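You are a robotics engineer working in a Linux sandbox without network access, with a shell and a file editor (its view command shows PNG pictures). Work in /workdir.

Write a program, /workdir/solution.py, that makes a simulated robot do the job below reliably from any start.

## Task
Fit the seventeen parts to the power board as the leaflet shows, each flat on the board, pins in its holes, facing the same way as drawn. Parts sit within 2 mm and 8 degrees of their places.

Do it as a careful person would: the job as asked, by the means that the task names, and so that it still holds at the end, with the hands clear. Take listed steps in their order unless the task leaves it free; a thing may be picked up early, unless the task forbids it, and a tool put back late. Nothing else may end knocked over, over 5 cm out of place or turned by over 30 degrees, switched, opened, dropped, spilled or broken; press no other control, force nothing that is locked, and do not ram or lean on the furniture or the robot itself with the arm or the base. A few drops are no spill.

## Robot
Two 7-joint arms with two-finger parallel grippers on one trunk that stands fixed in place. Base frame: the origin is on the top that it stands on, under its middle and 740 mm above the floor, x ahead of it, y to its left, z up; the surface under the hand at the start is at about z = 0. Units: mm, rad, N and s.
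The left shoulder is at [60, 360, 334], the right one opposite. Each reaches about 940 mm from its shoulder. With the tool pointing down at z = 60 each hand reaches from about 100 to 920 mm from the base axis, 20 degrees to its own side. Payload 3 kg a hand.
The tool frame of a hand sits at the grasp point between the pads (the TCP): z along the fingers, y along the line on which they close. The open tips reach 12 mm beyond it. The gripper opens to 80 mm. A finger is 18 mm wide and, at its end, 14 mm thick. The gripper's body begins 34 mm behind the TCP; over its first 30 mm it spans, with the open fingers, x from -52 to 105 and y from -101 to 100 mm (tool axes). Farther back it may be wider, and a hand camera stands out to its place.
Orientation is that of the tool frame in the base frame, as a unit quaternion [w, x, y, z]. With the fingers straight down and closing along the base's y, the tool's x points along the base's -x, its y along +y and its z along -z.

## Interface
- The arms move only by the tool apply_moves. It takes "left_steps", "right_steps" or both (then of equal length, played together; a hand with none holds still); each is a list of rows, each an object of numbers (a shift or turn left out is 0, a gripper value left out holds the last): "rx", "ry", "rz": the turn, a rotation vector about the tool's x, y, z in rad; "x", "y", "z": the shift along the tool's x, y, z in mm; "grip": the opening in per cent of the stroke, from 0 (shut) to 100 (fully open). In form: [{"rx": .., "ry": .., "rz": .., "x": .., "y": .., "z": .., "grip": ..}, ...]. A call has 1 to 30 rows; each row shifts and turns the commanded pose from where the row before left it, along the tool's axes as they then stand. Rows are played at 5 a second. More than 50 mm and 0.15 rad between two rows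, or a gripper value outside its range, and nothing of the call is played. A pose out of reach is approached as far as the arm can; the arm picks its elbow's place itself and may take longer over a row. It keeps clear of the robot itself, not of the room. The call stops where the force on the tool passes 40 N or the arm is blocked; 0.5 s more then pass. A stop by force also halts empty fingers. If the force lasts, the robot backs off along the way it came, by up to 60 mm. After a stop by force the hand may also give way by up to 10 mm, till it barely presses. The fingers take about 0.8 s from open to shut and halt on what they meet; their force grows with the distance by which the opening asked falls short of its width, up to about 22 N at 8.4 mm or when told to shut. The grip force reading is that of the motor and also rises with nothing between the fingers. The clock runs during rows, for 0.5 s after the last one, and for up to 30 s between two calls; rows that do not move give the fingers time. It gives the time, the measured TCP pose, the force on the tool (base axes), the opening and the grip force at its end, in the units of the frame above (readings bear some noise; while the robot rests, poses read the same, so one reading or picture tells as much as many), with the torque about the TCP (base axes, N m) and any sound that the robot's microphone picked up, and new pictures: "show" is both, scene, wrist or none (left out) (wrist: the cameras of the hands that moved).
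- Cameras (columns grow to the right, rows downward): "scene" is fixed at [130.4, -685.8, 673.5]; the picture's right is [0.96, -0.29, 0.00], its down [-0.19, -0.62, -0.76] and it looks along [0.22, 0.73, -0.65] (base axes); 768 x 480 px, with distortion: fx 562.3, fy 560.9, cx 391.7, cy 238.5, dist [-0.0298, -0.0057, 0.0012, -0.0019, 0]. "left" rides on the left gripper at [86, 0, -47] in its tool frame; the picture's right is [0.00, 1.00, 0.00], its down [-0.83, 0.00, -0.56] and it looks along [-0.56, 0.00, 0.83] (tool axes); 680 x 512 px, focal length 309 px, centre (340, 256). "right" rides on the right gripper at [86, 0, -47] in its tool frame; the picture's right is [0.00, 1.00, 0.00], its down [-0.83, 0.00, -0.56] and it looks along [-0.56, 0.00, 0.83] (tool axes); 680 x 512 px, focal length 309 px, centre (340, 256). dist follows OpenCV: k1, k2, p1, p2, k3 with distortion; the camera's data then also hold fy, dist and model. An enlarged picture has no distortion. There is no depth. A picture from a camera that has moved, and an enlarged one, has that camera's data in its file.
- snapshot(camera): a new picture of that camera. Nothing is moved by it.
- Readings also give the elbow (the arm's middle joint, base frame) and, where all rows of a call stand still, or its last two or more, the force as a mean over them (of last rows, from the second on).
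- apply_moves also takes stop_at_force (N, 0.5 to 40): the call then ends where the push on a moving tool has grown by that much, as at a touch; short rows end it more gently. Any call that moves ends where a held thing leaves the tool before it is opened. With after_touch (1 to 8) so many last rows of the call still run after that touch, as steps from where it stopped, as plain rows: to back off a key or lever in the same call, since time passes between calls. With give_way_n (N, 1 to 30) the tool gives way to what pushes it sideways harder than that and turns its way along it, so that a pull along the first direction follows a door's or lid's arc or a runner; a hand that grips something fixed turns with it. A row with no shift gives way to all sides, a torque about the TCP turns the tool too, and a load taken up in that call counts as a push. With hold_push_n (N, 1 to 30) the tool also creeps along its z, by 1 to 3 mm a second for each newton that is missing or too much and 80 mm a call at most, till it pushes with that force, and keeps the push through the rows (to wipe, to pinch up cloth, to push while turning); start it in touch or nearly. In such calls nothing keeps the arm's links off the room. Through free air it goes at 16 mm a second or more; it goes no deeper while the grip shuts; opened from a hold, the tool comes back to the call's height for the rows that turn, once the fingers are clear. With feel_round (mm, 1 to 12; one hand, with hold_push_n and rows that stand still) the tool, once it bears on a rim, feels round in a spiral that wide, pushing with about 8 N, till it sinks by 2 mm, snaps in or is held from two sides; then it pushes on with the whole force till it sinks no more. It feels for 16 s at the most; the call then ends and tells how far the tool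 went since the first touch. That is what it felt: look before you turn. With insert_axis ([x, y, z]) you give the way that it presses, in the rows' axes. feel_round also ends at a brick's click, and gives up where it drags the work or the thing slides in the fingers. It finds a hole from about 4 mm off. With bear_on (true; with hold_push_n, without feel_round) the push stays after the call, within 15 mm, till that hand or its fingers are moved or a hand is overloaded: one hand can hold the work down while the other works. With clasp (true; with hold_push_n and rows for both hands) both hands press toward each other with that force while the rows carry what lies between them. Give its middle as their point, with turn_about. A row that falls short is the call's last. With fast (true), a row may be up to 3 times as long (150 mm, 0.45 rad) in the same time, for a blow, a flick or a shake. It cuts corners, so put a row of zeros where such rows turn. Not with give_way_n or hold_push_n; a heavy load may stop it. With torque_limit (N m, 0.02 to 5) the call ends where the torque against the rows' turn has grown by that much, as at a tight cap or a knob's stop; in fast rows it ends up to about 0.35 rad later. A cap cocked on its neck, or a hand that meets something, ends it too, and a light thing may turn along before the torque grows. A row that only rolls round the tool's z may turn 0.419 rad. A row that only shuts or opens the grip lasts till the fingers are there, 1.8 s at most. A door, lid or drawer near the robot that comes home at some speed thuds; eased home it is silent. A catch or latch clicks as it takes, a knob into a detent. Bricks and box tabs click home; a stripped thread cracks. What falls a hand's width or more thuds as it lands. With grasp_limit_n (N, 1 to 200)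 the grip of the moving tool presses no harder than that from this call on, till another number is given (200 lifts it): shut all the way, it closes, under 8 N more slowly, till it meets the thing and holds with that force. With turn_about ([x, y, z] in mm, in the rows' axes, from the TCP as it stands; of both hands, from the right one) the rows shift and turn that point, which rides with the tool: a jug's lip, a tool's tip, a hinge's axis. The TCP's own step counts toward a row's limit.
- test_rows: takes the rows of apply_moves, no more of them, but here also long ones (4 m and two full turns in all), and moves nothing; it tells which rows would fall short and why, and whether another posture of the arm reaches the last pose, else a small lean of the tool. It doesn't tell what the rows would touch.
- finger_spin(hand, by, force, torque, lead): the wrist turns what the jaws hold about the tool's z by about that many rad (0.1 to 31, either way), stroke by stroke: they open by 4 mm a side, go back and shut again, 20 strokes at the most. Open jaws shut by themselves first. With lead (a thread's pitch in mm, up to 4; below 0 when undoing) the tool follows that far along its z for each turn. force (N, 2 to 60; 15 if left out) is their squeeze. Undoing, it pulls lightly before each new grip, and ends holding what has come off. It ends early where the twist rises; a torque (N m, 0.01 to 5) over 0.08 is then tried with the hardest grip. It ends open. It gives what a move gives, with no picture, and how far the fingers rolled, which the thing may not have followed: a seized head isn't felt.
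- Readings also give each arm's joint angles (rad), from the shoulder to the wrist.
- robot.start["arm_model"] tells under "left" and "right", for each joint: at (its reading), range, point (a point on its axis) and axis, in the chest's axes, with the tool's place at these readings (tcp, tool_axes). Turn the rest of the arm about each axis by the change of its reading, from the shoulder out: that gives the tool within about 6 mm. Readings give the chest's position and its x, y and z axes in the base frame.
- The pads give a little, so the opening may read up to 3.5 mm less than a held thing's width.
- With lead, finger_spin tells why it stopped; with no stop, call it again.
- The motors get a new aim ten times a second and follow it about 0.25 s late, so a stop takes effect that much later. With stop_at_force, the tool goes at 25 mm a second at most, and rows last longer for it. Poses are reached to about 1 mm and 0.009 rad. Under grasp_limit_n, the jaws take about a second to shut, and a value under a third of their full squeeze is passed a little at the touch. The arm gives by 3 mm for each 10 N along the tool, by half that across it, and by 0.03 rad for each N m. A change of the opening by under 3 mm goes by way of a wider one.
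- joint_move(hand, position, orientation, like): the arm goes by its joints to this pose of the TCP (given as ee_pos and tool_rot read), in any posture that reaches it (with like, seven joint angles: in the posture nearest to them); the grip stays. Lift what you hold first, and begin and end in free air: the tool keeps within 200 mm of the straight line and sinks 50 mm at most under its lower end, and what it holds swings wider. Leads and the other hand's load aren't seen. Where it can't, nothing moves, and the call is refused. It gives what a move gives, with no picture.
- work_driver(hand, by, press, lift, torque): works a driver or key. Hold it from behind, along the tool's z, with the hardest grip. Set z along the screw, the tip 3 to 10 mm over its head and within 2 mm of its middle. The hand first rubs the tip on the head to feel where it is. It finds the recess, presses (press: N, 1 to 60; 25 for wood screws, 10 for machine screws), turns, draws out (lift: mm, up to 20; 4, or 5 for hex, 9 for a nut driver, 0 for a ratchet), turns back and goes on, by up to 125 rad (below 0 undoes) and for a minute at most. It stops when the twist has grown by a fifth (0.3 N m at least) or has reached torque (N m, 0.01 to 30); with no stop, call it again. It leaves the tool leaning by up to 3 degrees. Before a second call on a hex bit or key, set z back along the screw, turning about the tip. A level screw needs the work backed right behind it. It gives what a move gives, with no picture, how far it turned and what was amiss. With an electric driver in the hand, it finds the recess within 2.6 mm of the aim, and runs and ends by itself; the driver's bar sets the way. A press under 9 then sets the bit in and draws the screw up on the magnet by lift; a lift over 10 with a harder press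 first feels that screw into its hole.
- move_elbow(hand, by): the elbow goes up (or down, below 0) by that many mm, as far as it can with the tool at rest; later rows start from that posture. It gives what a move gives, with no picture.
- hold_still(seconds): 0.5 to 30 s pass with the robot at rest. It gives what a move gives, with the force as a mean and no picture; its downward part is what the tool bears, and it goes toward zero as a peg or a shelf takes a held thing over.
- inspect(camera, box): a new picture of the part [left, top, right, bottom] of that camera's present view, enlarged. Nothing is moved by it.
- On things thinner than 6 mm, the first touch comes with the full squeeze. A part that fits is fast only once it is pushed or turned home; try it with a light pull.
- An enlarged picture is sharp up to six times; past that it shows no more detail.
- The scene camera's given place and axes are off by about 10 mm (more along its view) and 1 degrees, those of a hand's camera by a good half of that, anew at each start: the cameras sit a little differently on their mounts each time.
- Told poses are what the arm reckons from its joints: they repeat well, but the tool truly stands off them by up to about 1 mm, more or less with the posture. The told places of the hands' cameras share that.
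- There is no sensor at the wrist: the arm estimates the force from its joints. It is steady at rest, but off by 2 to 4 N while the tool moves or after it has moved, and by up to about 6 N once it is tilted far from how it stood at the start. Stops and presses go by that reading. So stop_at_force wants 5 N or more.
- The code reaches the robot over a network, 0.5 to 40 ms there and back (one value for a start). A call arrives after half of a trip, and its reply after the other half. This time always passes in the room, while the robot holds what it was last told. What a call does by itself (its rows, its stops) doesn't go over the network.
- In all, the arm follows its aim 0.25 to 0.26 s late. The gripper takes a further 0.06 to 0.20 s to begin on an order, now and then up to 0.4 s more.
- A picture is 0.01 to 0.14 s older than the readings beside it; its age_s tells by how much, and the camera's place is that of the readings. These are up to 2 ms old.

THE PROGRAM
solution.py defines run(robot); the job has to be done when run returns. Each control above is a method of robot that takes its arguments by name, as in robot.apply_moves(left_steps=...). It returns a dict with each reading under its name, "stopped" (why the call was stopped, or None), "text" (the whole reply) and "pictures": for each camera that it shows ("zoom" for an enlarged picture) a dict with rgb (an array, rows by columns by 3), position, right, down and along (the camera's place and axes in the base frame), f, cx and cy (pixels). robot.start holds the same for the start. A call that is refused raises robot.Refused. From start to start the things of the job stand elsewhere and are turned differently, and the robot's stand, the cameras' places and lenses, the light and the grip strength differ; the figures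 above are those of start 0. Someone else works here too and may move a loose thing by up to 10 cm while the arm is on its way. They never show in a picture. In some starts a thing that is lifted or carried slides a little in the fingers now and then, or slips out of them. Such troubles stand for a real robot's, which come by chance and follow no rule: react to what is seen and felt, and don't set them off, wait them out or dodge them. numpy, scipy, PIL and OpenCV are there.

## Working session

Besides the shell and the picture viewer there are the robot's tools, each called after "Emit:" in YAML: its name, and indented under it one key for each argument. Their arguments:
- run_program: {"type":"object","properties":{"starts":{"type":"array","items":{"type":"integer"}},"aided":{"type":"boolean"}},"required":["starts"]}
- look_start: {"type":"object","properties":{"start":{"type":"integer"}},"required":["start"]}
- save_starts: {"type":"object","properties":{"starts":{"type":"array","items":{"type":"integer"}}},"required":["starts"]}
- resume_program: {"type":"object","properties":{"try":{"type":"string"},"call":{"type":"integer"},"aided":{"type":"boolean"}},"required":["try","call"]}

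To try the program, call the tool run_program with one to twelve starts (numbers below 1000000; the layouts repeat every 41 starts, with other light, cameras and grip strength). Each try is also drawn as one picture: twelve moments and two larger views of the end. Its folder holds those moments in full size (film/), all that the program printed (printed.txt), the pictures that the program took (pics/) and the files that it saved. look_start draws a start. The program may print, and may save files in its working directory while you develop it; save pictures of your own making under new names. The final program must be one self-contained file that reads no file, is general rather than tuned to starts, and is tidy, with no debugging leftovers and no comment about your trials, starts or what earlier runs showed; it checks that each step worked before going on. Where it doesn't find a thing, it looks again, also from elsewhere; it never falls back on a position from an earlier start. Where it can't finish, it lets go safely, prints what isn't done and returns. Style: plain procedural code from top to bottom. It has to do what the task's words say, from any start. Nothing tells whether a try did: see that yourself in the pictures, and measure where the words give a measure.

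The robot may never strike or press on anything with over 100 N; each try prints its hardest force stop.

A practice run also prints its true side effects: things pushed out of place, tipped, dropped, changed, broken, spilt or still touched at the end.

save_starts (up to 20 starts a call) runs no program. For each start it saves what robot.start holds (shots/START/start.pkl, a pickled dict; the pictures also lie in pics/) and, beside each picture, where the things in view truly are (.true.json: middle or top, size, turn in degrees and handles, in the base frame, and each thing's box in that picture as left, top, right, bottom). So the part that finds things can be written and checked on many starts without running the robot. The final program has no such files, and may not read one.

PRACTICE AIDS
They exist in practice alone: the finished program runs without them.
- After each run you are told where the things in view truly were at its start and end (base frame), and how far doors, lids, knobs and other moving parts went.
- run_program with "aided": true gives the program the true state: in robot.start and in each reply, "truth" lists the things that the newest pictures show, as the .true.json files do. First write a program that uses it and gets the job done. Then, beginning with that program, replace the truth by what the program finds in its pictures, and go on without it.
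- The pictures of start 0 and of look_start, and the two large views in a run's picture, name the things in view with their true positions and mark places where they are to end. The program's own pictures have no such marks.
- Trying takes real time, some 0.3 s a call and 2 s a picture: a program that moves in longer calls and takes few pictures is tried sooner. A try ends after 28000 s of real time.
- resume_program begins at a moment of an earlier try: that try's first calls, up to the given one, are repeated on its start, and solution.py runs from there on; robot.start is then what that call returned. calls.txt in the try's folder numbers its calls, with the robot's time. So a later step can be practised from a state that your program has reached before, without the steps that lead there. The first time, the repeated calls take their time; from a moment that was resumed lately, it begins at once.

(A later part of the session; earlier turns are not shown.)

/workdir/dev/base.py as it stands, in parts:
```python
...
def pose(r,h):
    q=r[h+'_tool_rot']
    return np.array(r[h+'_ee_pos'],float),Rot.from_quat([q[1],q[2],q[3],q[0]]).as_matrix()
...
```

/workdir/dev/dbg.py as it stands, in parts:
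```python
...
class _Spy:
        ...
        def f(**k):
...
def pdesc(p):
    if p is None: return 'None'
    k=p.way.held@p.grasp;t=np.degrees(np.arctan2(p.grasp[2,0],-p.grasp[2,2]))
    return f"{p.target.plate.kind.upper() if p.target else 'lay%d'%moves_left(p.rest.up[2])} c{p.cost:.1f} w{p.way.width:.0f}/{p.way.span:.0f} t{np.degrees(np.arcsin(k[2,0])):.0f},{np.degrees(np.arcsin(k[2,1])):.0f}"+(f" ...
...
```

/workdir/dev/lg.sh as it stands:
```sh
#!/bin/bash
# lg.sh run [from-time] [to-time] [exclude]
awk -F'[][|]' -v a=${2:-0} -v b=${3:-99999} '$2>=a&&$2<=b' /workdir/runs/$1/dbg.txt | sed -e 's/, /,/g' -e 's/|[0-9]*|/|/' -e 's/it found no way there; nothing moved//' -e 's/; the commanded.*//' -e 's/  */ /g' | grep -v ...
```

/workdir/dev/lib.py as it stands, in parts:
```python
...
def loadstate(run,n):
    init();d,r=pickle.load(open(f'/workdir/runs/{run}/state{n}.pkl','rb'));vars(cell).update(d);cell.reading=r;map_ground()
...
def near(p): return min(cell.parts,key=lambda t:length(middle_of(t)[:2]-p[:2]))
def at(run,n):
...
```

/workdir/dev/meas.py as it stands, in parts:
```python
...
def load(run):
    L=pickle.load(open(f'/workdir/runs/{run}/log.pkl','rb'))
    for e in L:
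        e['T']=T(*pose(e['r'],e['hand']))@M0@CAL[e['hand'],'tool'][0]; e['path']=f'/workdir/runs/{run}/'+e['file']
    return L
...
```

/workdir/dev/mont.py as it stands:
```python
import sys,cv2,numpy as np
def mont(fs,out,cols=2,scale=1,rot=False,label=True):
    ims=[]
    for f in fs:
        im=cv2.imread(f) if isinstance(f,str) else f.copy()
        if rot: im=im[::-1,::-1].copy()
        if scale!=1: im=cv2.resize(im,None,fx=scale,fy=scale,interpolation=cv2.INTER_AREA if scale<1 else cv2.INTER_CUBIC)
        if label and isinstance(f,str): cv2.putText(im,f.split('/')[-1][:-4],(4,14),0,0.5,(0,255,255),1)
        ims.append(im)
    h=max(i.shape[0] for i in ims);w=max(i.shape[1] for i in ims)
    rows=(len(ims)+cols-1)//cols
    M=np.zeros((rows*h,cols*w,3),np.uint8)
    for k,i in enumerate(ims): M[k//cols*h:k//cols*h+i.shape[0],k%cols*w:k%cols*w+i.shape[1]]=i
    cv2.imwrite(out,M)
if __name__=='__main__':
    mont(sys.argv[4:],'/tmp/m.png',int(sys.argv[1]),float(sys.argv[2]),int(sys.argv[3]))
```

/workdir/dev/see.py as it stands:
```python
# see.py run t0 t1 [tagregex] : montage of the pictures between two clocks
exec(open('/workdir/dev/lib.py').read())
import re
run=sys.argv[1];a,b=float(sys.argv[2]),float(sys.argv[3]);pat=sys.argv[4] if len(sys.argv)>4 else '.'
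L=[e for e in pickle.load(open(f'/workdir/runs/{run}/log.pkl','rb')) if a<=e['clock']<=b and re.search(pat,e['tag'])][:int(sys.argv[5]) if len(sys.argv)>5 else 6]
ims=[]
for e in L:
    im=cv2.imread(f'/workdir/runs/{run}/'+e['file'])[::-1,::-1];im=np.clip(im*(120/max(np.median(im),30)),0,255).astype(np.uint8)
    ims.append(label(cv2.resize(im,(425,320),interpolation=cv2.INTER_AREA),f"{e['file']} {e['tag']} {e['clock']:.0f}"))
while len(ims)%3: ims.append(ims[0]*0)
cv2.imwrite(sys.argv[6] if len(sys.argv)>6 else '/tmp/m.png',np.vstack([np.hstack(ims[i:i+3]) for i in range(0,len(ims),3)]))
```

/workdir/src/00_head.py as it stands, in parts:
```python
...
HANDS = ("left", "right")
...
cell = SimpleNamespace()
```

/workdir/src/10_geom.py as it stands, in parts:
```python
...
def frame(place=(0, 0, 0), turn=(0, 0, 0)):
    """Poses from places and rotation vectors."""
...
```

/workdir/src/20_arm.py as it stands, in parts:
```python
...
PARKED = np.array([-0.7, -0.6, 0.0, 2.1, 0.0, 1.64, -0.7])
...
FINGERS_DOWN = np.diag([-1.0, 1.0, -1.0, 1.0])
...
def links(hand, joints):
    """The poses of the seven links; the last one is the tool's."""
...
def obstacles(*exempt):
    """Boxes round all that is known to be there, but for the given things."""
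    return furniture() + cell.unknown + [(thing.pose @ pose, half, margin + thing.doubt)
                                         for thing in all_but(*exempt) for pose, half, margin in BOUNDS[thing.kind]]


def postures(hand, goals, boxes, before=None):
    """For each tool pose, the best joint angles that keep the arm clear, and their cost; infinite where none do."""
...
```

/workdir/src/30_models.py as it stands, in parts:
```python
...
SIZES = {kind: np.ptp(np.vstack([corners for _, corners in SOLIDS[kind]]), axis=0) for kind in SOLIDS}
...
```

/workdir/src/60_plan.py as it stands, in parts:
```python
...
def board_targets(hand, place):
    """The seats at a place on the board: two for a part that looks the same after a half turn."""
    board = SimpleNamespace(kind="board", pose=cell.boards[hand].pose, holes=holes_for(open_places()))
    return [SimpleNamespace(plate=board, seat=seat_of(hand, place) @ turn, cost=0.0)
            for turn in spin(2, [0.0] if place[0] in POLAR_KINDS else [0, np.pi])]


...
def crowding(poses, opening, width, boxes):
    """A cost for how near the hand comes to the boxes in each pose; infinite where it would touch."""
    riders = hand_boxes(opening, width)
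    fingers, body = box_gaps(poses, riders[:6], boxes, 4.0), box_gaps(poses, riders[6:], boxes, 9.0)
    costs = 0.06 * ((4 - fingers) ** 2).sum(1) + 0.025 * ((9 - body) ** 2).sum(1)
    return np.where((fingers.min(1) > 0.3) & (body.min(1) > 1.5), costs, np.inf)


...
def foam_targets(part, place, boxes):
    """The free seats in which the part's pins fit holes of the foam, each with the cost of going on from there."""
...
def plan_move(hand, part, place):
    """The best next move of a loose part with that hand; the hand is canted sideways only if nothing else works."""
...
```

```bash
cd /workdir; cat > /tmp/a.py <<'E'
exec(open('/workdir/dev/lib.py').read())
loadstate('022_start4',478)
part=near((249,161));place=('terminal block',-54,-52)
boxes=obstacles(part)
print([ (f.kind,f.pose[:3,3],len(f.holes)) for f in cell.fixtures])
T=foam_targets(part,place,boxes)
for t in T: print(t.seat[:3,3],round(np.degrees(np.arctan2(t.seat[1,0],t.seat[0,0]))),round(t.cost,1))
for hand in HANDS:
  for turn in range(4):
    kind=part.kind
    grasp = frame((0, 0, SIZES[kind][2] + 3), (0, 0, turn * np.pi / 2)) @ FINGERS_DOWN
    width = SIZES[kind][1 - turn % 2]
    goals=np.array([t.seat for t in board_targets(hand,place)])@grasp
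    j,c=postures(hand,goals,boxes,PARKED)
    print(hand,turn,crowding(goals,width+5,width,boxes),c,j)
for h in HANDS: print(h,pdesc(plan_move(h,part,place)))
E
python3 /tmp/a.py
```

```text
[('board', array([214.82, -79.79,  23.39]), 41), ('pad', array([209.84, 181.55,  18.  ]), 23), ('pad', array([ 199.18, -332.32,   18.02]), 18), ('leaflet', array([384.4 , -58.81,  -0.  ]), 0)]
[157.01 142.47  18.  ] -92 18.1
[157.01 142.47  18.  ] 88 18.1
left 0 [inf] [1.09] [[ 0.8   0.31  0.38  2.67 -0.57  0.22  0.16]]
left 1 [inf] [1.56] [[ 0.8   0.31  0.38  2.67 -0.57  0.22  1.73]]
left 2 [inf] [1.48] [[ 0.8   0.31  0.38  2.67 -0.57  0.22 -2.98]]
left 3 [inf] [1.09] [[ 0.8   0.31  0.38  2.67 -0.57  0.22 -1.41]]
right 0 [inf] [1.71] [[ 0.17  0.4   0.84  2.74 -1.16  0.32 -2.6 ]]
right 1 [inf] [1.78] [[ 1.14  0.22  0.08  2.84 -0.22  0.09  1.43]]
right 2 [inf] [1.42] [[ 0.17  0.4   0.84  2.74 -1.16  0.32  0.54]]
right 3 [inf] [1.41] [[ 0.05  0.47  0.94  2.72 -1.25  0.39 -0.98]]
left lay2 c22.9 w23/23 t49,-0>48
right lay2 c22.5 w23/23 t34,-0>34
```

```bash
cd /workdir; dev/lg.sh 022_start0 1360 1520 "fit_holes" 170; echo; dev/lg.sh 022_start1 1940 2100 "fit_holes" 170
```

```text
[1366|291] set_down True heat s[374,392,25]t90y120
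[1366|291] -- move 1111 heat s[374,392,25]t90y120
[1372|294] examine True l heat s[375,393,25]t90y120 q0.68 l27 moved [1.0,0.0] ERR[-1.1,-0.6,-0.3]t-0y0
[1384|295] pick_up True #1117 BOARD c7.8 w35/35 t64,-0>-17 l9 q[0.66] w34.8
[1384|296] measure_hold [] [0.1,0.5,0.2,0.1,0.4,-0.1] ERR[-1.1,0.6,0.1]t0y1
[1384|296] plan_end BOARD c4.0 w35/35 t63,-0>-18 l9
[1384|296] low_way NONE
[1392|298] measure_hold [] [0.0,-0.1,4.1,0.1,-0.3,-0.0] ERR[-1.3,-0.1,-1.1]t2y0
[1396|298] touch_down [-0.2 -0.5 0.5] F[-1.0,-2.2,1.1] 
[1396|299] measure_hold [] [-0.0,-0.0,-0.0,0.0,-0.3,-0.0] ERR[-1.4,0.3,-1.4]t2y0
[1402|299] press_home [ 6.8 -0.6 -2.3] F[-1.6,-3.1,3.4] w34.5
[1405|300] is_seated True [0.38,0.35] ERR[-0.1,0.2,-0.6]t0y0
[1405|300] fill ==== True ('heat sink',-34,48)
[1410|303] is_seated True [0.71,0.71] ERR[-0.4,0.3,0.2]t0y0
[1410|303] is_seated True [0.77,0.77] ERR[-0.3,0.3,0.2]t0y0
[1410|303] is_seated True [0.53,0.44] ERR[-0.4,0.6,0.5]t0y0
[1410|303] is_seated True [0.51,0.26] ERR[-0.2,0.6,-0.1]t0y0
[1410|303] is_seated True [0.5,0.26] ERR[-0.1,0.5,-0.1]t0y0
[1410|303] is_seated True [0.38,0.38] ERR[-0.4,0.5,-0.9]t0y0
[1410|303] is_seated True [0.64,0.63] 
[1410|303] is_seated True [0.68,0.68] ERR[-0.1,0.4,0.2]t0y0
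[1410|303] is_seated True [0.67,0.67] ERR[-0.3,0.5,-0.2]t0y-1
[1417|306] is_seated True [0.64,0.58] ERR[-0.6,0.3,0.3]t0y0
[1417|306] is_seated False [0.05,0.01] ERR[-1.7,2.3,-2.7]t-13y16
[1427|310] examine True l termin[264,160,35]t14y-106 q0.69 l18 moved [3.0,22.0] ERR[-0.1,0.8,-0.4]t1y-0
[1427|310] is_seated True [0.61,0.54] ERR[-0.5,0.3,0.3]t0y-1
[1427|310] is_seated True [0.27,0.23] ERR[-0.6,0.6,-0.3]t0y0
[1427|310] is_seated True [0.32,0.31] ERR[-0.7,0.6,-0.3]t0y-1
[1427|310] is_seated True [0.61,0.36] ERR[-0.6,0.5,0.2]t0y-1
[1427|310] is_seated True [0.56,0.34] ERR[-0.7,0.5,0.2]t0y0
[1427|310] is_seated True [0.64,0.4] ERR[-0.5,0.5,0.2]t0y-1
[1427|310] check_board [('terminal block',-92,-52)]
[1427|310] -- move 1164 termin[264,160,35]t14y-106
[1441|312] examine True r termin[264,159,35]t13y-106 q0.67 l29 moved [2.0,1.0] ERR[0.4,-0.6,0.1]t0y0
[1451|313] pick_up True #1171 BOARD c0.9 w13/13 t-13,-1>-0 l0 q[0.64] w12.5
[1451|314] measure_hold [] [-0.4,0.3,-0.1,0.0,1.0,0.0] ERR[-0.4,-0.0,0.3]t-1y0
[1451|314] plan_end BOARD c0.2 w13/13 t-15,-1>-1 l0
[1452|316] measure_hold [] [-0.2,-0.0,0.2,0.0,0.5,0.0] ERR[-0.8,0.4,-0.0]t-0y0
[1456|316] touch_down [-0.4 0.6 1.2] F[-0.9,0.1,4.5] 
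[1456|317] measure_hold [] [0.2,0.2,0.1,0.0,-0.7,-0.0] ERR[-0.6,-0.2,-0.6]t-0y0
[1459|317] press_home [ 0.3 0.5 -0.1] F[-1.5,-1.8,3.4] w12.5
[1461|318] is_seated True [0.68,0.66] ERR[-0.2,-0.3,0.5]t0y0
[1461|318] fill ==== True ('terminal block',-92,-52)
[1466|321] is_seated True [0.65,0.64] ERR[0.0,-0.6,0.3]t0y0
[1466|321] is_seated True [0.66,0.66] ERR[0.2,-0.6,0.3]t0y0
[1466|321] is_seated True [0.53,0.43] ERR[0.0,-0.2,0.7]t0y0
[1466|321] is_seated True [0.54,0.23] ERR[0.2,-0.2,0.1]t0y0
[1466|321] is_seated True [0.5,0.23] ERR[0.3,-0.4,0.0]t0y0
[1466|321] is_seated True [0.36,0.35] ERR[0.0,-0.4,-0.8]t0y0
[1466|321] is_seated True [0.54,0.54] 
[1466|321] is_seated True [0.67,0.68] ERR[0.3,-0.5,0.4]t0y0
[1466|321] is_seated True [0.63,0.63] ERR[0.2,-0.4,-0.1]t0y-1
[1472|324] is_seated True [0.6,0.52] ERR[-0.3,-0.6,0.2]t0y0
[1472|324] is_seated True [0.59,0.52] ERR[-0.4,-0.6,0.2]t0y0
[1472|324] is_seated True [0.6,0.53] ERR[-0.1,-0.6,0.3]t0y-1
[1472|324] is_seated True [0.24,0.2] ERR[-0.2,-0.2,-0.2]t0y0
[1472|324] is_seated True [0.24,0.23] ERR[-0.4,-0.2,-0.3]t0y-1
[1472|324] is_seated True [0.59,0.33] ERR[-0.3,-0.4,0.2]t0y-1
[1472|324] is_seated True [0.61,0.37] ERR[-0.4,-0.4,0.2]t0y0
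[1472|324] is_seated True [0.58,0.31] ERR[-0.1,-0.4,0.3]t0y-1
[1472|324] check_board []

[1940|361] measure_hold [] [-0.1,-0.0,0.0,0.0,0.4,-0.0] ERR[0.4,-0.1,-1.2]t1y-0
[1940|361] plan_end PAD c10.0 w35/35 t-2,-0>-1 l0
[1947|361] REFUSED 1383 joint_move left [-0.32,-0.08,0.96,2.93,1.48,0.07,0.78] [-0.59,0.4,1.14,2.66,2.27,-0.49,0.54] [315.0,274.0,87.0]
[1950|363] measure_hold [] [0.0,0.0,0.0,0.1,-0.1,0.0] ERR[-1.0,0.1,-0.4]t-1y-1
[1954|363] touch_down [0.1 0.8 0.9] F[-0.4,0.8,2.9] 
[1954|364] measure_hold [] [-0.1,0.0,0.1,-0.0,-0.2,0.1] ERR[-1.1,0.2,-1.2]t-1y-1
[1957|365] is_seated True [0.5,0.4] ERR[-0.1,0.2,-0.8]t0y-0
[1957|365] -- move 1393 heat s[315,275,36]t0y-135
[1969|366] pick_up True #1393 BOARD c4.8 w35/35 t-0,-0>-0 l0 q[0.46] w34.8
[1969|367] measure_hold [] [0.0,-0.2,-0.0,0.1,0.2,0.0] ERR[0.9,-1.5,-1.1]t0y-0
[1969|367] plan_end BOARD c1.7 w35/35 t0,0>0 l-0
[1969|367] low_way NONE
[1969|367] REFUSED 1403 joint_move left [-0.7,0.42,1.25,2.69,2.2,-0.5,-2.52] [0.9,-0.23,-0.12,2.85,-0.06,0.53,0.83] [312.0,104.0,163.0]
[1969|367] REFUSED 1404 joint_move left [-0.7,0.42,1.25,2.69,2.2,-0.5,-2.52] [0.1,0.09,0.57,2.77,1.07,0.02,-0.85] [411.0,165.0,107.0]
[1977|369] measure_hold [] [-0.0,0.0,0.1,0.0,-0.2,-0.0] ERR[0.6,-0.5,-1.3]t0y-1
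[1982|369] touch_down [0.5 0.1 0.5] F[4.6,0.2,1.6] 
[1982|370] measure_hold [] [-0.1,-0.0,0.0,0.0,-0.2,0.0] ERR[0.8,-0.1,-1.3]t1y-0
[1984|370] press_home [ 0. 0. -0.2] F[2.5,0.4,1.0] w34.8
[1987|371] is_seated True [0.21,0.17] ERR[0.0,-0.2,-0.6]t0y-0
[1987|371] fill ==== True ('heat sink',-34,48)
[1992|374] is_seated False [-0.15,-0.16] ERR[-2.4,-15.4,1.7]t-90y-21
[1995|376] examine True l film c[220,61,29]t91y175 q0.81 l23 moved [15.0,95.0] ERR[-0.6,-0.6,-0.9]t1y64
[1995|376] is_seated True [0.59,0.5] ERR[-0.4,0.1,-0.1]t0y-0
[1995|376] is_seated True [0.59,0.28] ERR[-0.7,0.1,-0.8]t0y-3
[1995|376] is_seated True [0.54,0.23] ERR[-0.8,0.3,-0.8]t0y1
[1995|376] is_seated True [0.62,0.62] 
[1995|376] is_seated True [0.65,0.66] ERR[-0.8,0.5,-0.4]t0y-0
[1995|376] is_seated True [0.71,0.72] ERR[-0.6,0.3,-0.8]t0y-2
[1995|376] is_seated True [0.44,0.45] ERR[-0.4,0.3,-1.4]t0y-0
[1995|376] is_seated True [0.74,0.74] ERR[-0.6,0.6,-0.4]t0y1
[2010|379] is_seated True [0.63,0.56] ERR[-0.4,-0.4,-0.7]t0y-0
[2010|379] is_seated True [0.67,0.59] ERR[-0.2,-0.4,-0.8]t0y1
[2010|379] is_seated True [0.64,0.56] ERR[-0.1,-0.4,-0.9]t0y-0
[2010|379] is_seated True [0.32,0.29] ERR[-0.1,-0.8,-1.5]t0y-0
[2010|379] is_seated True [0.3,0.28] ERR[-0.3,-0.8,-1.3]t0y-0
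[2010|379] is_seated True [0.58,0.34] ERR[-0.1,-0.6,-1.0]t0y-0
[2010|379] is_seated True [0.59,0.33] ERR[-0.2,-0.6,-0.9]t0y-0
[2010|379] is_seated True [0.58,0.33] ERR[-0.4,-0.6,-0.8]t0y-0
[2010|379] check_board [('film capacitor',22,-48)]
[2010|379] -- move 1437 film c[220,61,29]t91y175
[2016|381] examine True r film c[219,61,29]t89y139 q0.73 l18 moved [1.0,3.0] ERR[-1.2,-1.5,-1.1]t-1y28
[2027|382] pick_up True #1441 PAD c21.7 w26/26 t-18,-0>56 l-15 q[0.7] w24.9
[2027|383] measure_hold [] [-0.1,-0.0,-0.1,-0.0,-0.1,0.0] ERR[-0.6,-0.6,-1.0]t-1y85
[2027|383] plan_end PAD c14.7 w25/25 t-18,-0>56 l-15
[2034|385] measure_hold [] [0.0,0.0,0.1,-0.1,-0.4,0.0] ERR[0.4,-1.0,0.2]t-1y0
[2039|385] touch_down [-0.2 0.6 1.2] F[-1.1,-0.9,3.6] 
[2039|386] measure_hold [] [-0.0,0.0,-0.1,-0.0,-0.1,0.0] ERR[0.3,-0.7,-0.7]t-0y0
[2042|387] is_seated True [0.81,0.81] ERR[0.3,-1.6,0.1]t0y0
[2042|387] -- move 1465 film c[266,-184,28]t0y89
[2054|388] pick_up True #1465 BOARD c3.1 w11/11 t-0,-0>-0 l0 q[0.69] w11.4
[2054|389] measure_hold [] [-0.1,-0.1,-0.0,0.0,0.8,-0.0] ERR[-0.6,-0.1,-0.1]t1y0
[2054|389] plan_end BOARD c1.2 w12/12 t-1,-0>-1 l0
[2054|389] low_way NONE
[2058|391] measure_hold [] [0.3,-0.1,-0.4,0.0,-0.8,-0.0] ERR[-0.8,-1.0,-0.9]t-0y-0
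[2062|391] touch_down [-0.2 -0.3 1.4] F[-1.9,0.7,1.2] 
[2062|392] measure_hold [] [0.1,0.0,0.0,-0.0,0.3,-0.0] ERR[-0.4,-1.1,-0.6]t0y-0
[2064|392] press_home [0. 0.1 0. ] F[-0.2,0.1,-0.8] w11.4
[2066|393] is_seated True [0.63,0.63] ERR[-0.6,-0.9,-0.9]t0y-0
[2066|393] fill ==== True ('film capacitor',22,-48)
[2072|396] is_seated True [0.62,0.62] ERR[-0.6,-0.4,-0.7]t0y-0
[2072|396] is_seated True [0.5,0.43] ERR[-0.6,-0.8,-0.4]t0y-0
[2072|396] is_seated True [0.55,0.25] ERR[-0.8,-0.8,-0.9]t0y-3
[2072|396] is_seated True [0.5,0.23] ERR[-0.9,-0.6,-0.9]t0y1
[2072|396] is_seated True [0.54,0.54] 
[2072|396] is_seated True [0.64,0.63] ERR[-0.9,-0.5,-0.5]t0y-0
[2072|396] is_seated True [0.68,0.68] ERR[-0.7,-0.6,-1.0]t0y-2
[2072|396] is_seated True [0.39,0.4] ERR[-0.6,-0.6,-1.8]t0y-0
[2072|396] is_seated True [0.68,0.67] ERR[-0.7,-0.4,-0.6]t0y1
[2079|399] is_seated True [0.57,0.46] ERR[-0.4,-0.4,-0.7]t0y-0
[2079|399] is_seated True [0.56,0.43] ERR[-0.2,-0.4,-0.8]t0y1
[2079|399] is_seated True [0.56,0.44] ERR[-0.1,-0.4,-0.9]t0y-0
[2079|399] is_seated False [0.14,0.12] ERR[-0.1,-0.8,-1.5]t0y-0
[2092|403] examine True r heat s[313,157,42]t0y-90 q0.29 l13 moved [1.0,0.0] ERR[0.1,-0.6,-1.6]t0y-0
[2092|403] is_seated False [0.1,0.1] ERR[-0.3,-0.8,-1.3]t0y-0
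```

```bash
cd /workdir; dev/lg.sh 022_start3 1330 1620 "xxx" 170
```

```text
[1331|264] fit_holes 1 [0. 0. 0.]
[1331|265] measure_hold [] [0.2,-0.1,0.1,-7.1,-0.2,-7.1] ERR[-5.0,2.4,-1.3]t-3y100
[1335|265] touch_down [-0.4 -0.2 7.7] F[-2.0,-0.6,3.6] stop
[1352|265] feel_for_holes [ 0.3 -0.7 -3. ] F[-0.4,-2.1,10.7] 
[1354|266] measure_hold [] [-8.1,-0.6,4.5,-6.0,-13.3,-4.5] ERR[-7.6,4.6,-2.2]t-9y103
[1356|266] touch_down [-0.7 0.8 -2.7] F[-0.9,-1.9,2.4] stop
[1357|266] touch_down [-1.3 1.7 5.4] F[-1.1,0.2,2.4] stop
[1374|266] feel_for_holes [ 1.8 0.2 -6.7] F[0.1,1.1,12.8] 
[1374|267] measure_hold [] [-0.2,0.1,-0.1,3.2,0.2,5.1] ERR[1.0,-0.2,-9.6]t-41y95
[1381|267] press_home [ 1.7 0.3 -2.6] F[-0.1,1.1,5.4] w18.1
[1383|268] is_seated False [-0.13,-0.25] ERR[-10.0,3.5,-1.9]t-91y27
[1388|270] examine True l can ca[374,-108,33]t91y-115 q0.70 l58 moved [11.0,130.0] ERR[-1.6,1.2,-1.6]t-0y2
[1388|270] -- move 1014 can ca[374,-108,33]t91y-115
[1403|272] examine True r can ca[376,-109,33]t89y-131 q0.82 l26 moved [2.0,7.0] ERR[0.0,0.1,-1.9]t-2y-14
[1417|273] pick_up True #1020 BOARD c10.7 w22/22 t40,-0>-43 l6 q[0.65] w20.9
[1417|274] measure_hold [] [1.0,-0.4,-0.3,-1.6,-0.3,-1.4] ERR[-0.3,0.2,-1.1]t-1y-9
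[1417|274] plan_end BOARD c5.5 w21/21 t40,-2>-43 l6
[1425|275] fit_holes 2 [ 0.1 -0.1 -0.2]
[1425|276] measure_hold [] [0.3,0.1,-0.4,-1.5,-0.1,-1.4] ERR[-0.5,0.7,-0.1]t-1y-2
[1429|276] touch_down [-0.5 1.2 1.3] F[-0.2,1.9,2.0] 
[1429|277] measure_hold [] [0.3,0.2,-0.2,-1.5,-0.2,-1.4] ERR[-0.4,0.9,-0.3]t-0y0
[1435|277] press_home [-1.3 -4. -0.1] F[2.4,0.4,-2.1] w20.9
[1437|278] is_seated True [0.65,0.58] ERR[-0.2,-0.3,-0.3]t0y-1
[1437|278] fill ==== True ('can capacitor',75,49)
[1437|278] -- move 1051 heat s[315,279,25]t87y57
[1447|281] examine True r heat s[316,278,25]t90y57 q0.59 l29 moved [1.0,4.0] ERR[0.1,0.0,0.2]t-0y0
[1452|283] holes_seen 10
[1459|284] holes_seen 8
[1459|284] pick_up True #1059 BOARD c6.0 w35/35 t45,0>-42 l3 q[0.71] w34.7
[1459|285] measure_hold [] [-0.3,-0.2,0.2,-0.1,-0.5,0.0] ERR[-0.9,-0.3,-0.1]t-1y0
[1459|285] plan_end BOARD c3.7 w35/35 t46,0>-41 l3
[1469|286] fit_holes 4 [0.5 0.3 0.1]
[1469|287] measure_hold [] [0.1,0.1,0.1,-0.1,-0.5,0.1] ERR[-0.6,0.3,-0.4]t-1y1
[1474|287] touch_down [-0.8 0.5 1.4] F[-6.1,-0.2,5.9] 
[1474|288] measure_hold [] [-0.5,0.0,-0.1,-0.0,0.1,0.0] ERR[-0.9,0.4,0.6]t-1y-0
[1480|288] press_home [ 2.5 0.2 -0.2] F[-5.0,-2.3,2.2] w34.7
[1483|289] is_seated True [0.52,0.45] ERR[0.1,0.1,-0.4]t0y-0
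[1483|289] fill ==== True ('heat sink',-88,48)
[1483|289] -- move 1090 heat s[245,360,8]t92y119
[1494|291] examine True l heat s[244,363,7]t89y118 q0.47 l28 moved [3.0,4.0] ERR[0.6,-0.3,-0.0]t-1y-1
[1504|292] pick_up True #1098 BOARD c7.2 w35/35 t48,-3>-38 l3 q[0.49] w34.7
[1504|293] measure_hold [] [-3.3,-0.4,3.4,-0.3,0.3,0.1] ERR[-1.2,-1.2,-4.8]t-1y0
[1504|293] plan_end BOARD c3.8 w35/35 t47,-3>-39 l3
[1514|294] fit_holes 0 [0. 0. 0.]
[1514|295] measure_hold [] [-0.1,-0.1,0.1,-0.2,0.0,0.1] ERR[-4.4,1.0,-1.2]t-1y-3
[1518|295] touch_down [-0.5 0.5 8. ] F[-2.7,0.2,1.5] stop
[1518|295] STOPPED 1120 apply_moves stopped in row 4 (left hand): it sank and bears again,or is held from two sides
[1527|295] feel_for_holes [-3.4 0.2 -4.8] F[-0.9,0.8,3.9] it sank and bears again,or is held from
[1529|296] measure_hold [] [-0.8,0.1,-0.1,-0.2,-1.1,0.1] ERR[-5.0,0.9,-2.1]t2y-2
[1532|296] touch_down [-0.3 -1.2 8. ] F[-2.8,2.1,1.5] stop
[1532|296] STOPPED 1125 apply_moves stopped in row 4 (left hand): it sank and bears again,or is held from two sides
[1544|296] feel_for_holes [-1.5 -0.2 -5.6] F[-3.4,-0.1,4.1] it sank and bears again,or is held from
[1544|297] measure_hold [] [-1.7,-0.0,-0.7,0.0,-1.5,-0.0] ERR[-4.0,0.8,-1.3]t-3y-1
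[1546|297] insert FAILED
[1546|298] measure_hold [] [-0.2,-0.0,0.3,0.0,-1.2,-0.0] ERR[-4.6,0.6,-1.6]t-3y-1
[1546|298] plan_end BOARD c6.0 w35/35 t51,-3>-35 l3
[1547|299] fit_holes 0 [0. 0. 0.]
[1547|300] measure_hold [] [-0.0,-0.0,0.0,0.0,-0.9,-0.0] ERR[-4.9,0.9,-2.2]t1y-0
[1551|300] touch_down [ 0.5 -0.4 7.7] F[-1.4,0.9,1.7] stop
[1551|300] STOPPED 1134 apply_moves stopped in row 4 (left hand): it sank and bears again,or is held from two sides
[1562|300] feel_for_holes [-5.1 0.8 -5. ] F[-2.2,-3.1,4.2] it sank and bears again,or is held from
[1564|301] measure_hold [] [-0.4,0.0,-0.7,-0.0,-0.2,0.0] ERR[-4.7,0.2,-1.6]t1y-0
[1566|301] touch_down [1.9 0.2 7.9] F[-2.6,-1.6,3.9] stop
[1566|301] STOPPED 1139 apply_moves stopped in row 4 (left hand): it sank and bears again,or is held from two sides
[1582|301] feel_for_holes [-1.7 -0.8 -5.3] F[-1.6,1.1,5.0] it sank and bears again,or is held from
[1582|302] measure_hold [] [-1.7,-0.0,-0.7,-0.0,-1.3,-0.0] ERR[-4.3,0.8,-2.2]t-5y-0
[1587|302] press_home [ 2.1 0.7 -0.1] F[-1.6,-0.7,3.4] w33.9
[1589|303] is_seated False [0.09,0.12] ERR[0.7,0.5,-4.7]t0y-0
[1610|309] look_again [364. 4. 39.] 17 new ['heat s[495,11,19]t87y6']
[1610|309] examine False l heat s[364,4,39]t0y-90 q0.30 l4 moved [0.0,0.0] ERR[0.7,0.5,-4.7]t0y-0
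[1610|309] -- move 1161 heat s[495,11,19]t87y6
```

```bash
cd /workdir; cat > dev/track.py <<'E'
# track.py run name x y : when the truth of the thing nearest to (x,y) changed
import pickle,sys,numpy as np
L=pickle.load(open(f'/workdir/runs/{sys.argv[1]}/log.pkl','rb'));p=np.array([float(sys.argv[3]),float(sys.argv[4])]);last=None;lt=None
for e in L:
    T=[t for t in e['truth'] if sys.argv[2] in t['name'] and 'centre' in t and np.linalg.norm(np.array(t['centre'][:2])-p)<22]
    if T:
        t=min(T,key=lambda t:np.linalg.norm(np.array(t['centre'][:2])-p));v=np.r_[t['centre'],t.get('tilt',0)/3,t.get('yaw',0)/3]
        if last is None or np.abs(v-last).max()>1: print(lt,'->',e['clock'],e['file'],e['tag'],t['centre'],t.get('tilt'),t.get('yaw'))
        last=v;lt=e['clock']
E
python3 dev/track.py 022_start0 terminal 264 160; echo; python3 dev/track.py 022_start1 film 219 52
```

```text
None -> 439.1 v093.png insert [261.0, 161.0, 67.0] 9 -89.0
439.1 -> 443.3 v095.png measure_hold [262.0, 162.0, 31.0] 9 -89.0
443.3 -> 450.2 v096.png move_part [263.0, 162.0, 30.0] 0 -90.0
485.8 -> 488.0 v105.png measure_hold [265.0, 158.0, 34.0] 21 -108.0
488.0 -> 504.4 v106.png find_pad [264.0, 160.0, 33.0] 13 -106.0
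1445.1 -> 1450.9 v313.png measure_hold [264.0, 159.0, 73.0] 13 -106.0
1450.9 -> 1452.3 v314.png insert [263.0, 161.0, 66.0] 1 -90.0
1452.3 -> 1456.5 v316.png measure_hold [263.0, 162.0, 31.0] 1 -90.0

None -> 1024.0 v215.png insert [218.0, 46.0, 70.0] 15 91.0
1024.0 -> 1028.4 v217.png measure_hold [217.0, 45.0, 34.0] 15 91.0
1028.4 -> 1127.8 v235.png insert [214.0, 50.0, 75.0] 34 86.0
1127.8 -> 1132.2 v237.png measure_hold [216.0, 51.0, 39.0] 33 86.0
1132.2 -> 1139.8 v238.png move_part [218.0, 50.0, 30.0] 90 -92.0
1160.0 -> 1165.8 v242.png measure_hold [219.0, 64.0, 30.0] 90 111.0
2021.3 -> 2026.7 v382.png measure_hold [219.0, 63.0, 70.0] 90 52.0
2026.7 -> 2057.6 v389.png insert [217.0, 49.0, 69.0] 1 90.0
2057.6 -> 2062.0 v391.png measure_hold [217.0, 48.0, 32.0] 0 90.0
```

```bash
cd /workdir; dev/lg.sh 022_start0 450 560 "xxx" 170; echo; dev/lg.sh 022_start1 1010 1175 "xxx" 170; python3 dev/see.py 022_start0 478 490 . 6
```

```text
[450|97] is_seated True [0.83,0.45] ERR[0.0,-0.4,0.4]t0y0
[450|97] fill ==== True ('terminal block',-92,-52)
[450|97] -- move 351 termin[203,417,7]t91y86
[464|100] examine True l termin[202,418,7]t92y87 q0.79 l37 moved [1.0,1.0] ERR[-1.3,0.3,-0.3]t2y1
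[465|100] find_way NONE left [0.09,0.06,0.18,2.95,-0.23,0.73,-0.03] [-1.0,0.43,0.99,2.89,2.12,-0.45,0.96] [249.4 321.7 54.7] [210.5 417.3 53. ]
[465|100] pick_up False #361 lay2 c19.0 w23/23 t-13,-0>-11 q[] w36.5
[465|100] -- move 362 termin[234,239,7]t90y-13
[472|103] examine True l termin[233,240,7]t89y-13 q0.69 l61 moved [1.0,2.0] ERR[-0.1,1.5,-0.1]t-1y-0
[486|104] pick_up True #369 lay2 c18.4 w23/23 t-16,-0>-15 q[0.67] w22.3
[486|105] measure_hold [] [-0.3,0.4,-0.1,-0.1,-0.0,0.0] ERR[-0.5,-0.1,0.2]t-1y-0
[486|105] plan_end lay2 c14.2 w23/23 t-15,-1>-15
[486|105] low_way NONE
[486|105] REFUSED 381 joint_move left [0.48,0.38,0.63,2.76,2.16,-0.48,0.27] [1.65,0.06,-0.56,2.21,-0.28,0.77,1.25] [339.0,-125.0,272.0]
[486|105] REFUSED 382 joint_move left [0.48,0.38,0.63,2.76,2.16,-0.48,0.27] [1.06,0.22,0.04,2.49,0.94,0.14,0.76] [330.0,-74.0,129.0]
[486|105] STOPPED 383 joint_move stopped (left hand): the force on the tool passed its limit at 40 N (the readings are from after the stop)
[487|105] set_down False termin[233,240,7]t89y-13
[488|106] measure_hold [] [0.3,-0.0,1.6,0.0,1.7,-0.1] ERR[-0.9,0.2,-0.1]t-2y0
[488|106] plan_end lay2 c14.2 w22/22 t-17,-0>-17
[489|106] REFUSED 387 joint_move left [0.4,0.31,0.68,2.67,2.13,-0.45,0.1] [0.7,0.14,0.43,2.82,1.42,-0.12,0.78] [289.0,104.0,80.0]
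[502|106] set_down True termin[350,-165,24]t90y-62
[502|106] -- move 398 termin[350,-165,24]t90y-62
[508|109] examine True l termin[350,-165,25]t93y-62 q0.67 l46 moved [1.0,3.0] ERR[-0.5,0.6,-0.3]t3y-0
[519|110] pick_up True #404 BOARD c9.7 w23/23 t40,-1>-44 l9 q[0.71] w22.3
[519|111] measure_hold [] [-0.4,0.5,0.4,-0.0,-0.6,0.0] ERR[-0.8,0.4,-0.2]t2y1
[519|111] plan_end BOARD c6.8 w23/23 t41,-1>-43 l9
[519|111] low_way NONE
[519|111] find_way NONE left [0.1,0.9,0.86,1.94,0.05,0.74,1.23] [-0.46,-0.79,2.24,2.94,0.88,-0.15,1.01] [ 354.6 -161.5 76.4] [252.9 85.7 78. ]
[519|111] insert FAILED
[519|112] measure_hold [] [-0.3,0.0,0.2,-0.1,-0.3,0.0] ERR[-0.7,0.5,-0.5]t2y1
[519|112] plan_end BOARD c13.9 w23/23 t41,-1>-43 l9
[519|112] low_way NONE
[519|112] REFUSED 417 joint_move left [0.1,0.9,0.86,1.94,0.05,0.74,1.23] [-0.48,-1.02,1.44,2.89,0.31,0.53,0.65] [400.0,214.0,222.0]
[526|113] fit_holes 17 [ 1.2 0.8 -0. ]
[526|114] measure_hold [] [-0.7,-0.1,3.1,0.0,-0.3,0.0] ERR[2.1,1.4,-0.1]t4y0
[530|114] touch_down [-0.3 -0.3 0.5] F[-1.8,-0.2,1.0] 
[530|115] measure_hold [] [0.1,-0.0,-0.0,0.0,-0.2,-0.0] ERR[1.5,1.2,-0.6]t3y0
[535|115] press_home [-3.3 -0.6 -0.7] F[-2.4,3.1,1.9] w22.0
[538|116] is_seated True [0.68,0.56] ERR[0.7,1.1,0.2]t0y-1
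[538|116] fill ==== True ('terminal block',-16,-52)
[538|116] -- move 433 termin[202,418,7]t92y87
[538|116] find_way NONE left [-0.42,-0.78,2.22,2.95,0.87,-0.13,1.04] [-0.71,-0.35,1.07,2.65,0.46,1.02,-0.02] [247.7 85.9 78.4] [387. 233.5 181.7]
[538|116] find_way NONE left [-0.42,-0.78,2.22,2.95,0.87,-0.13,1.04] [-0.93,-0.31,1.49,2.55,0.0,1.14,-0.57] [247.7 85.9 78.4] [375.1 224.5 172.5]
[538|116] find_way NONE left [-0.42,-0.78,2.22,2.95,0.87,-0.13,1.04] [-1.39,-0.16,0.99,2.61,0.49,1.19,0.28] [247.7 85.9 78.4] [377.6 439.5 172.5]
[538|116] find_way NONE left [-0.42,-0.78,2.22,2.95,0.87,-0.13,1.04] [-1.51,0.34,1.27,2.46,0.13,0.99,0.76] [247.7 85.9 78.4] [458.8 384.9 153.3]
[538|116] find_way NONE left [-0.42,-0.78,2.22,2.95,0.87,-0.13,1.04] [-0.08,-0.65,0.67,2.61,0.36,1.4,-0.22] [247.7 85.9 78.4] [305.4 166.3 296.5]
[538|116] find_way NONE left [-0.42,-0.78,2.22,2.95,0.87,-0.13,1.04] [0.02,-0.39,0.61,2.52,0.22,1.55,-0.07] [247.7 85.9 78.4] [285.6 170.1 276.7]
[538|116] find_way NONE left [-0.42,-0.78,2.22,2.95,0.87,-0.13,1.04] [-0.88,0.06,0.95,2.1,0.0,1.6,0.08] [247.7 85.9 78.4] [478. 330.8 291.1]
[538|116] find_way NONE left [-0.42,-0.78,2.22,2.95,0.87,-0.13,1.04] [-0.71,-0.33,0.6,2.43,0.0,1.22,-0.68] [247.7 85.9 78.4] [452.8 419.8 297.8]
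[538|116] find_way NONE left [-0.42,-0.78,2.22,2.95,0.87,-0.13,1.04] [-0.77,0.26,1.15,2.08,0.0,1.5,0.44] [247.7 85.9 78.4] [467.9 184.3 262.3]
[538|116] find_way NONE left [-0.42,-0.78,2.22,2.95,0.87,-0.13,1.04] [-0.52,-0.6,0.75,2.57,0.45,1.08,0.96] [247.7 85.9 78.4] [438.5 250.4 306.3]
[538|116] find_way NONE left [-0.42,-0.78,2.22,2.95,0.87,-0.13,1.04] [-1.27,0.09,1.29,2.5,-0.37,1.19,-0.24] [247.7 85.9 78.4] [411.3 393.7 163.5]
[538|116] find_way NONE left [-0.42,-0.78,2.22,2.95,0.87,-0.13,1.04] [-1.12,-0.49,0.57,2.61,0.17,1.56,-0.21] [247.7 85.9 78.4] [288.1 493.5 277.6]
[538|116] find_way NONE left [-0.42,-0.78,2.22,2.95,0.87,-0.13,1.04] [-1.16,-0.54,0.86,2.5,0.71,1.25,0.86] [247.7 85.9 78.4] [462.8 408.2 296.5]
[538|116] find_way NONE left [-0.42,-0.78,2.22,2.95,0.87,-0.13,1.04] [-0.91,-0.53,1.46,2.32,0.0,1.17,-1.12] [247.7 85.9 78.4] [459.1 177.8 263.2]
[538|116] find_way NONE left [-0.42,-0.78,2.22,2.95,0.87,-0.13,1.04] [-0.42,-0.61,0.6,2.54,0.2,1.41,-0.53] [247.7 85.9 78.4] [379.7 292.5 327. ]
[538|116] find_way NONE left [-0.42,-0.78,2.22,2.95,0.87,-0.13,1.04] [-0.25,-0.65,1.12,2.61,0.0,0.99,-1.36] [247.7 85.9 78.4] [362.2 126.2 263.2]
[538|116] find_way NONE left [-0.42,-0.78,2.22,2.95,0.87,-0.13,1.04] [-0.77,-0.64,0.59,2.55,0.4,1.47,0.09] [247.7 85.9 78.4] [381.8 369.3 327. ]
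[538|116] find_way NONE left [-0.42,-0.78,2.22,2.95,0.87,-0.13,1.04] [-0.6,-0.99,0.9,2.71,0.75,1.29,1.85] [247.7 85.9 78.4] [373.4 234. 292.8]
[538|116] find_way NONE left [-0.42,-0.78,2.22,2.95,0.87,-0.13,1.04] [0.16,-0.87,0.36,2.78,0.0,1.31,-1.19] [247.7 85.9 78.4] [312.2 256. 327. ]
[551|119] examine True l termin[202,418,7]t92y87 q0.79 l40 moved [0.0,1.0] ERR[-1.3,0.3,-0.1]t2y1

[1016|214] pick_up True #799 BOARD c14.4 w26/34 t45,-0>-30 l15 q[0.92] w24.8
[1016|215] measure_hold [] [4.9,0.1,5.1,-0.2,0.1,0.1] ERR[-1.1,0.7,-0.3]t-0y-80
[1016|215] plan_end BOARD c5.7 w25/25 t45,0>-30 l15
[1016|215] low_way NONE
[1024|216] fit_holes 11 [ 0.2 -0.2 0.1]
[1024|217] measure_hold [] [0.1,0.1,0.1,-0.1,-0.1,0.1] ERR[-1.0,-1.0,-1.5]t-0y-1
[1028|217] touch_down [-0.6 0.1 1.2] F[-2.3,-0.7,1.5] 
[1028|218] measure_hold [] [-0.1,-0.1,0.0,-0.1,0.1,0.1] ERR[-0.6,-1.0,-1.3]t-0y-1
[1034|218] press_home [-0.4 10.3 -0.8] F[-0.5,-0.1,1.0] w0.0
[1036|219] is_seated False [-0.21,-0.18] ERR[11.7,18.4,1.4]t-90y86
[1040|221] examine True r film c[203,27,29]t91y53 q0.81 l26 moved [25.0,97.0] ERR[-0.5,-0.0,-1.1]t1y49
[1040|221] -- move 827 film c[203,27,29]t91y53
[1054|223] examine True l film c[204,27,29]t90y99 q0.74 l20 moved [1.0,1.0] ERR[-0.0,-0.1,-1.0]t-0y-85
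[1071|226] look_again [204. 27. 29.] 17 new ['film c[203,28,29]t93y-123']
[1071|226] pick_up False #834 BOARD c10.9 w26/34 t45,-0>-36 l9 q[0.84] w47.3
[1071|226] -- move 847 film c[203,28,29]t93y-123
[1080|228] examine True l film c[204,28,29]t91y19 q0.83 l18 moved [0.0,3.0] ERR[0.1,0.5,-0.8]t1y45
[1095|231] look_again [204. 28. 29.] 17 new ['film c[204,27,29]t94y-132']
[1095|231] pick_up False #852 BOARD c13.2 w26/34 t45,0>-36 l9 q[0.84] w47.4
[1095|231] -- move 865 film c[122,-8,6]t89y-110
[1106|233] examine True r film c[121,-9,6]t90y168 q0.83 l24 moved [1.0,2.0] ERR[-0.8,-0.8,-0.5]t-0y-76
[1120|234] pick_up True #871 lay2 c19.3 w26/34 t-11,-0>-11 q[0.83] w25.9
[1120|235] measure_hold [] [-7.0,-0.3,6.9,3.7,22.9,-1.8] ERR[-3.8,-1.2,-6.9]t-23y-3
[1120|235] plan_end BOARD c4.1 w26/26 t-34,5>47 l-9
[1128|236] fit_holes 10 [ 0.8 -0.5 0.7]
[1128|237] measure_hold [] [0.1,-0.0,0.2,0.0,-0.2,-0.0] ERR[1.7,-4.5,-6.5]t-25y4
[1132|237] touch_down [1. 0.1 0.2] F[-1.8,-0.6,-2.2] 
[1132|238] measure_hold [] [-0.0,-0.1,-0.1,0.0,0.1,-0.0] ERR[2.0,-5.3,-7.0]t-24y4
[1137|238] press_home [ 3.1 4.5 -3.1] F[-1.5,-1.3,-1.9] w0.0
[1140|239] is_seated True [0.28,0.29] ERR[-0.7,-2.9,2.0]t-90y2
[1140|239] fill ==== True ('film capacitor',22,-48)
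[1140|239] -- move 900 film c[204,27,29]t94y-132
[1154|241] examine True l film c[203,26,29]t90y170 q0.72 l13 moved [1.0,5.0] ERR[0.2,0.0,-0.8]t0y11
[1166|242] pick_up True #908 BOARD c9.8 w26/34 t45,-0>-36 l9 q[0.84] w25.1
[1166|243] measure_hold [] [5.0,-0.3,4.0,0.1,0.2,-0.0] ERR[-0.3,0.3,0.3]t0y43
[1166|243] plan_end BOARD c3.4 w26/26 t45,1>-39 l6
```

View /tmp/m.png

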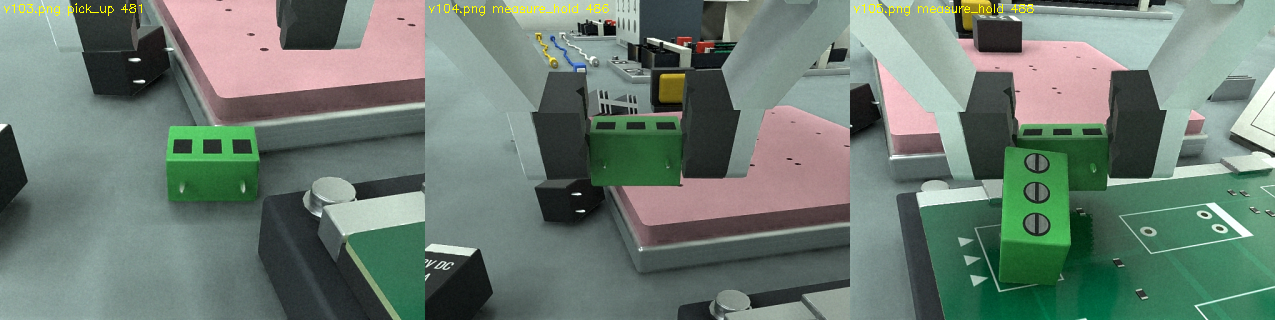

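```bash
cd /workdir; cat > /tmp/a.py <<'E'
exec(open('/workdir/dev/lib.py').read())
loadstate('022_start0',362)
a=np.array([0.48,0.38,0.63,2.76,2.16,-0.48,0.27]);b=np.array([1.65,0.06,-0.56,2.21,-0.28,0.77,1.25])
for s in np.linspace(0,.25,6):
    T=links('left',a+s*(b-a))[6];print(s,T[:3,3],T[:3,2],T[:3,0])
T=links('left',[0.4,0.31,0.68,2.67,2.13,-0.45,0.1])[6];print(T[:3,3],T[:3,2],T[:3,0])
p=at('022_start0',105);print(p.tool)
E
python3 /tmp/a.py; grep -n -B2 -A4 "48[67]\." runs/022_start0/calls.txt | cut -c1-260 | head -20; grep -c REFUSED runs/022*/dbg.txt; grep -c joint_move runs/022*/calls.txt; grep "passed its limit" runs/02[12]*/dbg.txt | cut -c1-120
```

```text
0.0 [229.86 226.59  57.14] [ 0.06  0.26 -0.96] [-0.21 -0.94 -0.26]
0.05 [254.91 196.17  52.14] [ 0.11  0.16 -0.98] [-0.27 -0.94 -0.19]
0.1 [277.01 163.92  50.77] [ 0.15  0.07 -0.99] [-0.33 -0.94 -0.12]
0.15000000000000002 [295.74 130.57  52.79] [ 0.17 -0.02 -0.99] [-0.4  -0.92 -0.05]
0.2 [310.82  96.89  57.87] [ 0.18 -0.1  -0.98] [-0.47 -0.88  0.  ]
0.25 [322.17  63.64  65.6 ] [ 0.17 -0.17 -0.97] [-0.54 -0.84  0.05]
[276.18 172.84  77.35] [ 0.15  0.11 -0.98] [-0.34 -0.93 -0.15]
[[ -0.34  -0.93   0.15 276.2 ]
 [ -0.93   0.36   0.11 172.6 ]
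 [ -0.16  -0.1   -0.98  51.7 ]
 [  0.     0.     0.     1.  ]]
379-379 485.8 s apply_moves
380-380 485.8 s inspect
381:381 487.3 s joint_move
382-382 488.0 s apply_moves
383-383 488.0 s inspect
384-384 489.2 s joint_move
385-385 490.4 s joint_move
runs/022_start0/dbg.txt:11
runs/022_start1/dbg.txt:30
runs/022_start2/dbg.txt:7
runs/022_start3/dbg.txt:9
runs/022_start4/dbg.txt:7
runs/022_start6/dbg.txt:1
runs/022_start0/calls.txt:454
runs/022_start1/calls.txt:570
runs/022_start2/calls.txt:319
runs/022_start3/calls.txt:611
runs/022_start4/calls.txt:595
runs/022_start6/calls.txt:402
runs/022_start0/dbg.txt:[486|70|105] STOPPED 383 joint_move stopped (left hand): the force on the tool passed its limit 
runs/022_start1/dbg.txt:[787|106|166] STOPPED 629 joint_move stopped (left hand): the force on the tool passed its limit
runs/022_start1/dbg.txt:[1348|161|279] STOPPED 1052 joint_move stopped (left hand): the force on the tool passed its lim
runs/022_start1/dbg.txt:[1350|161|279] STOPPED 1053 joint_move stopped (left hand): the force on the tool passed its lim
```

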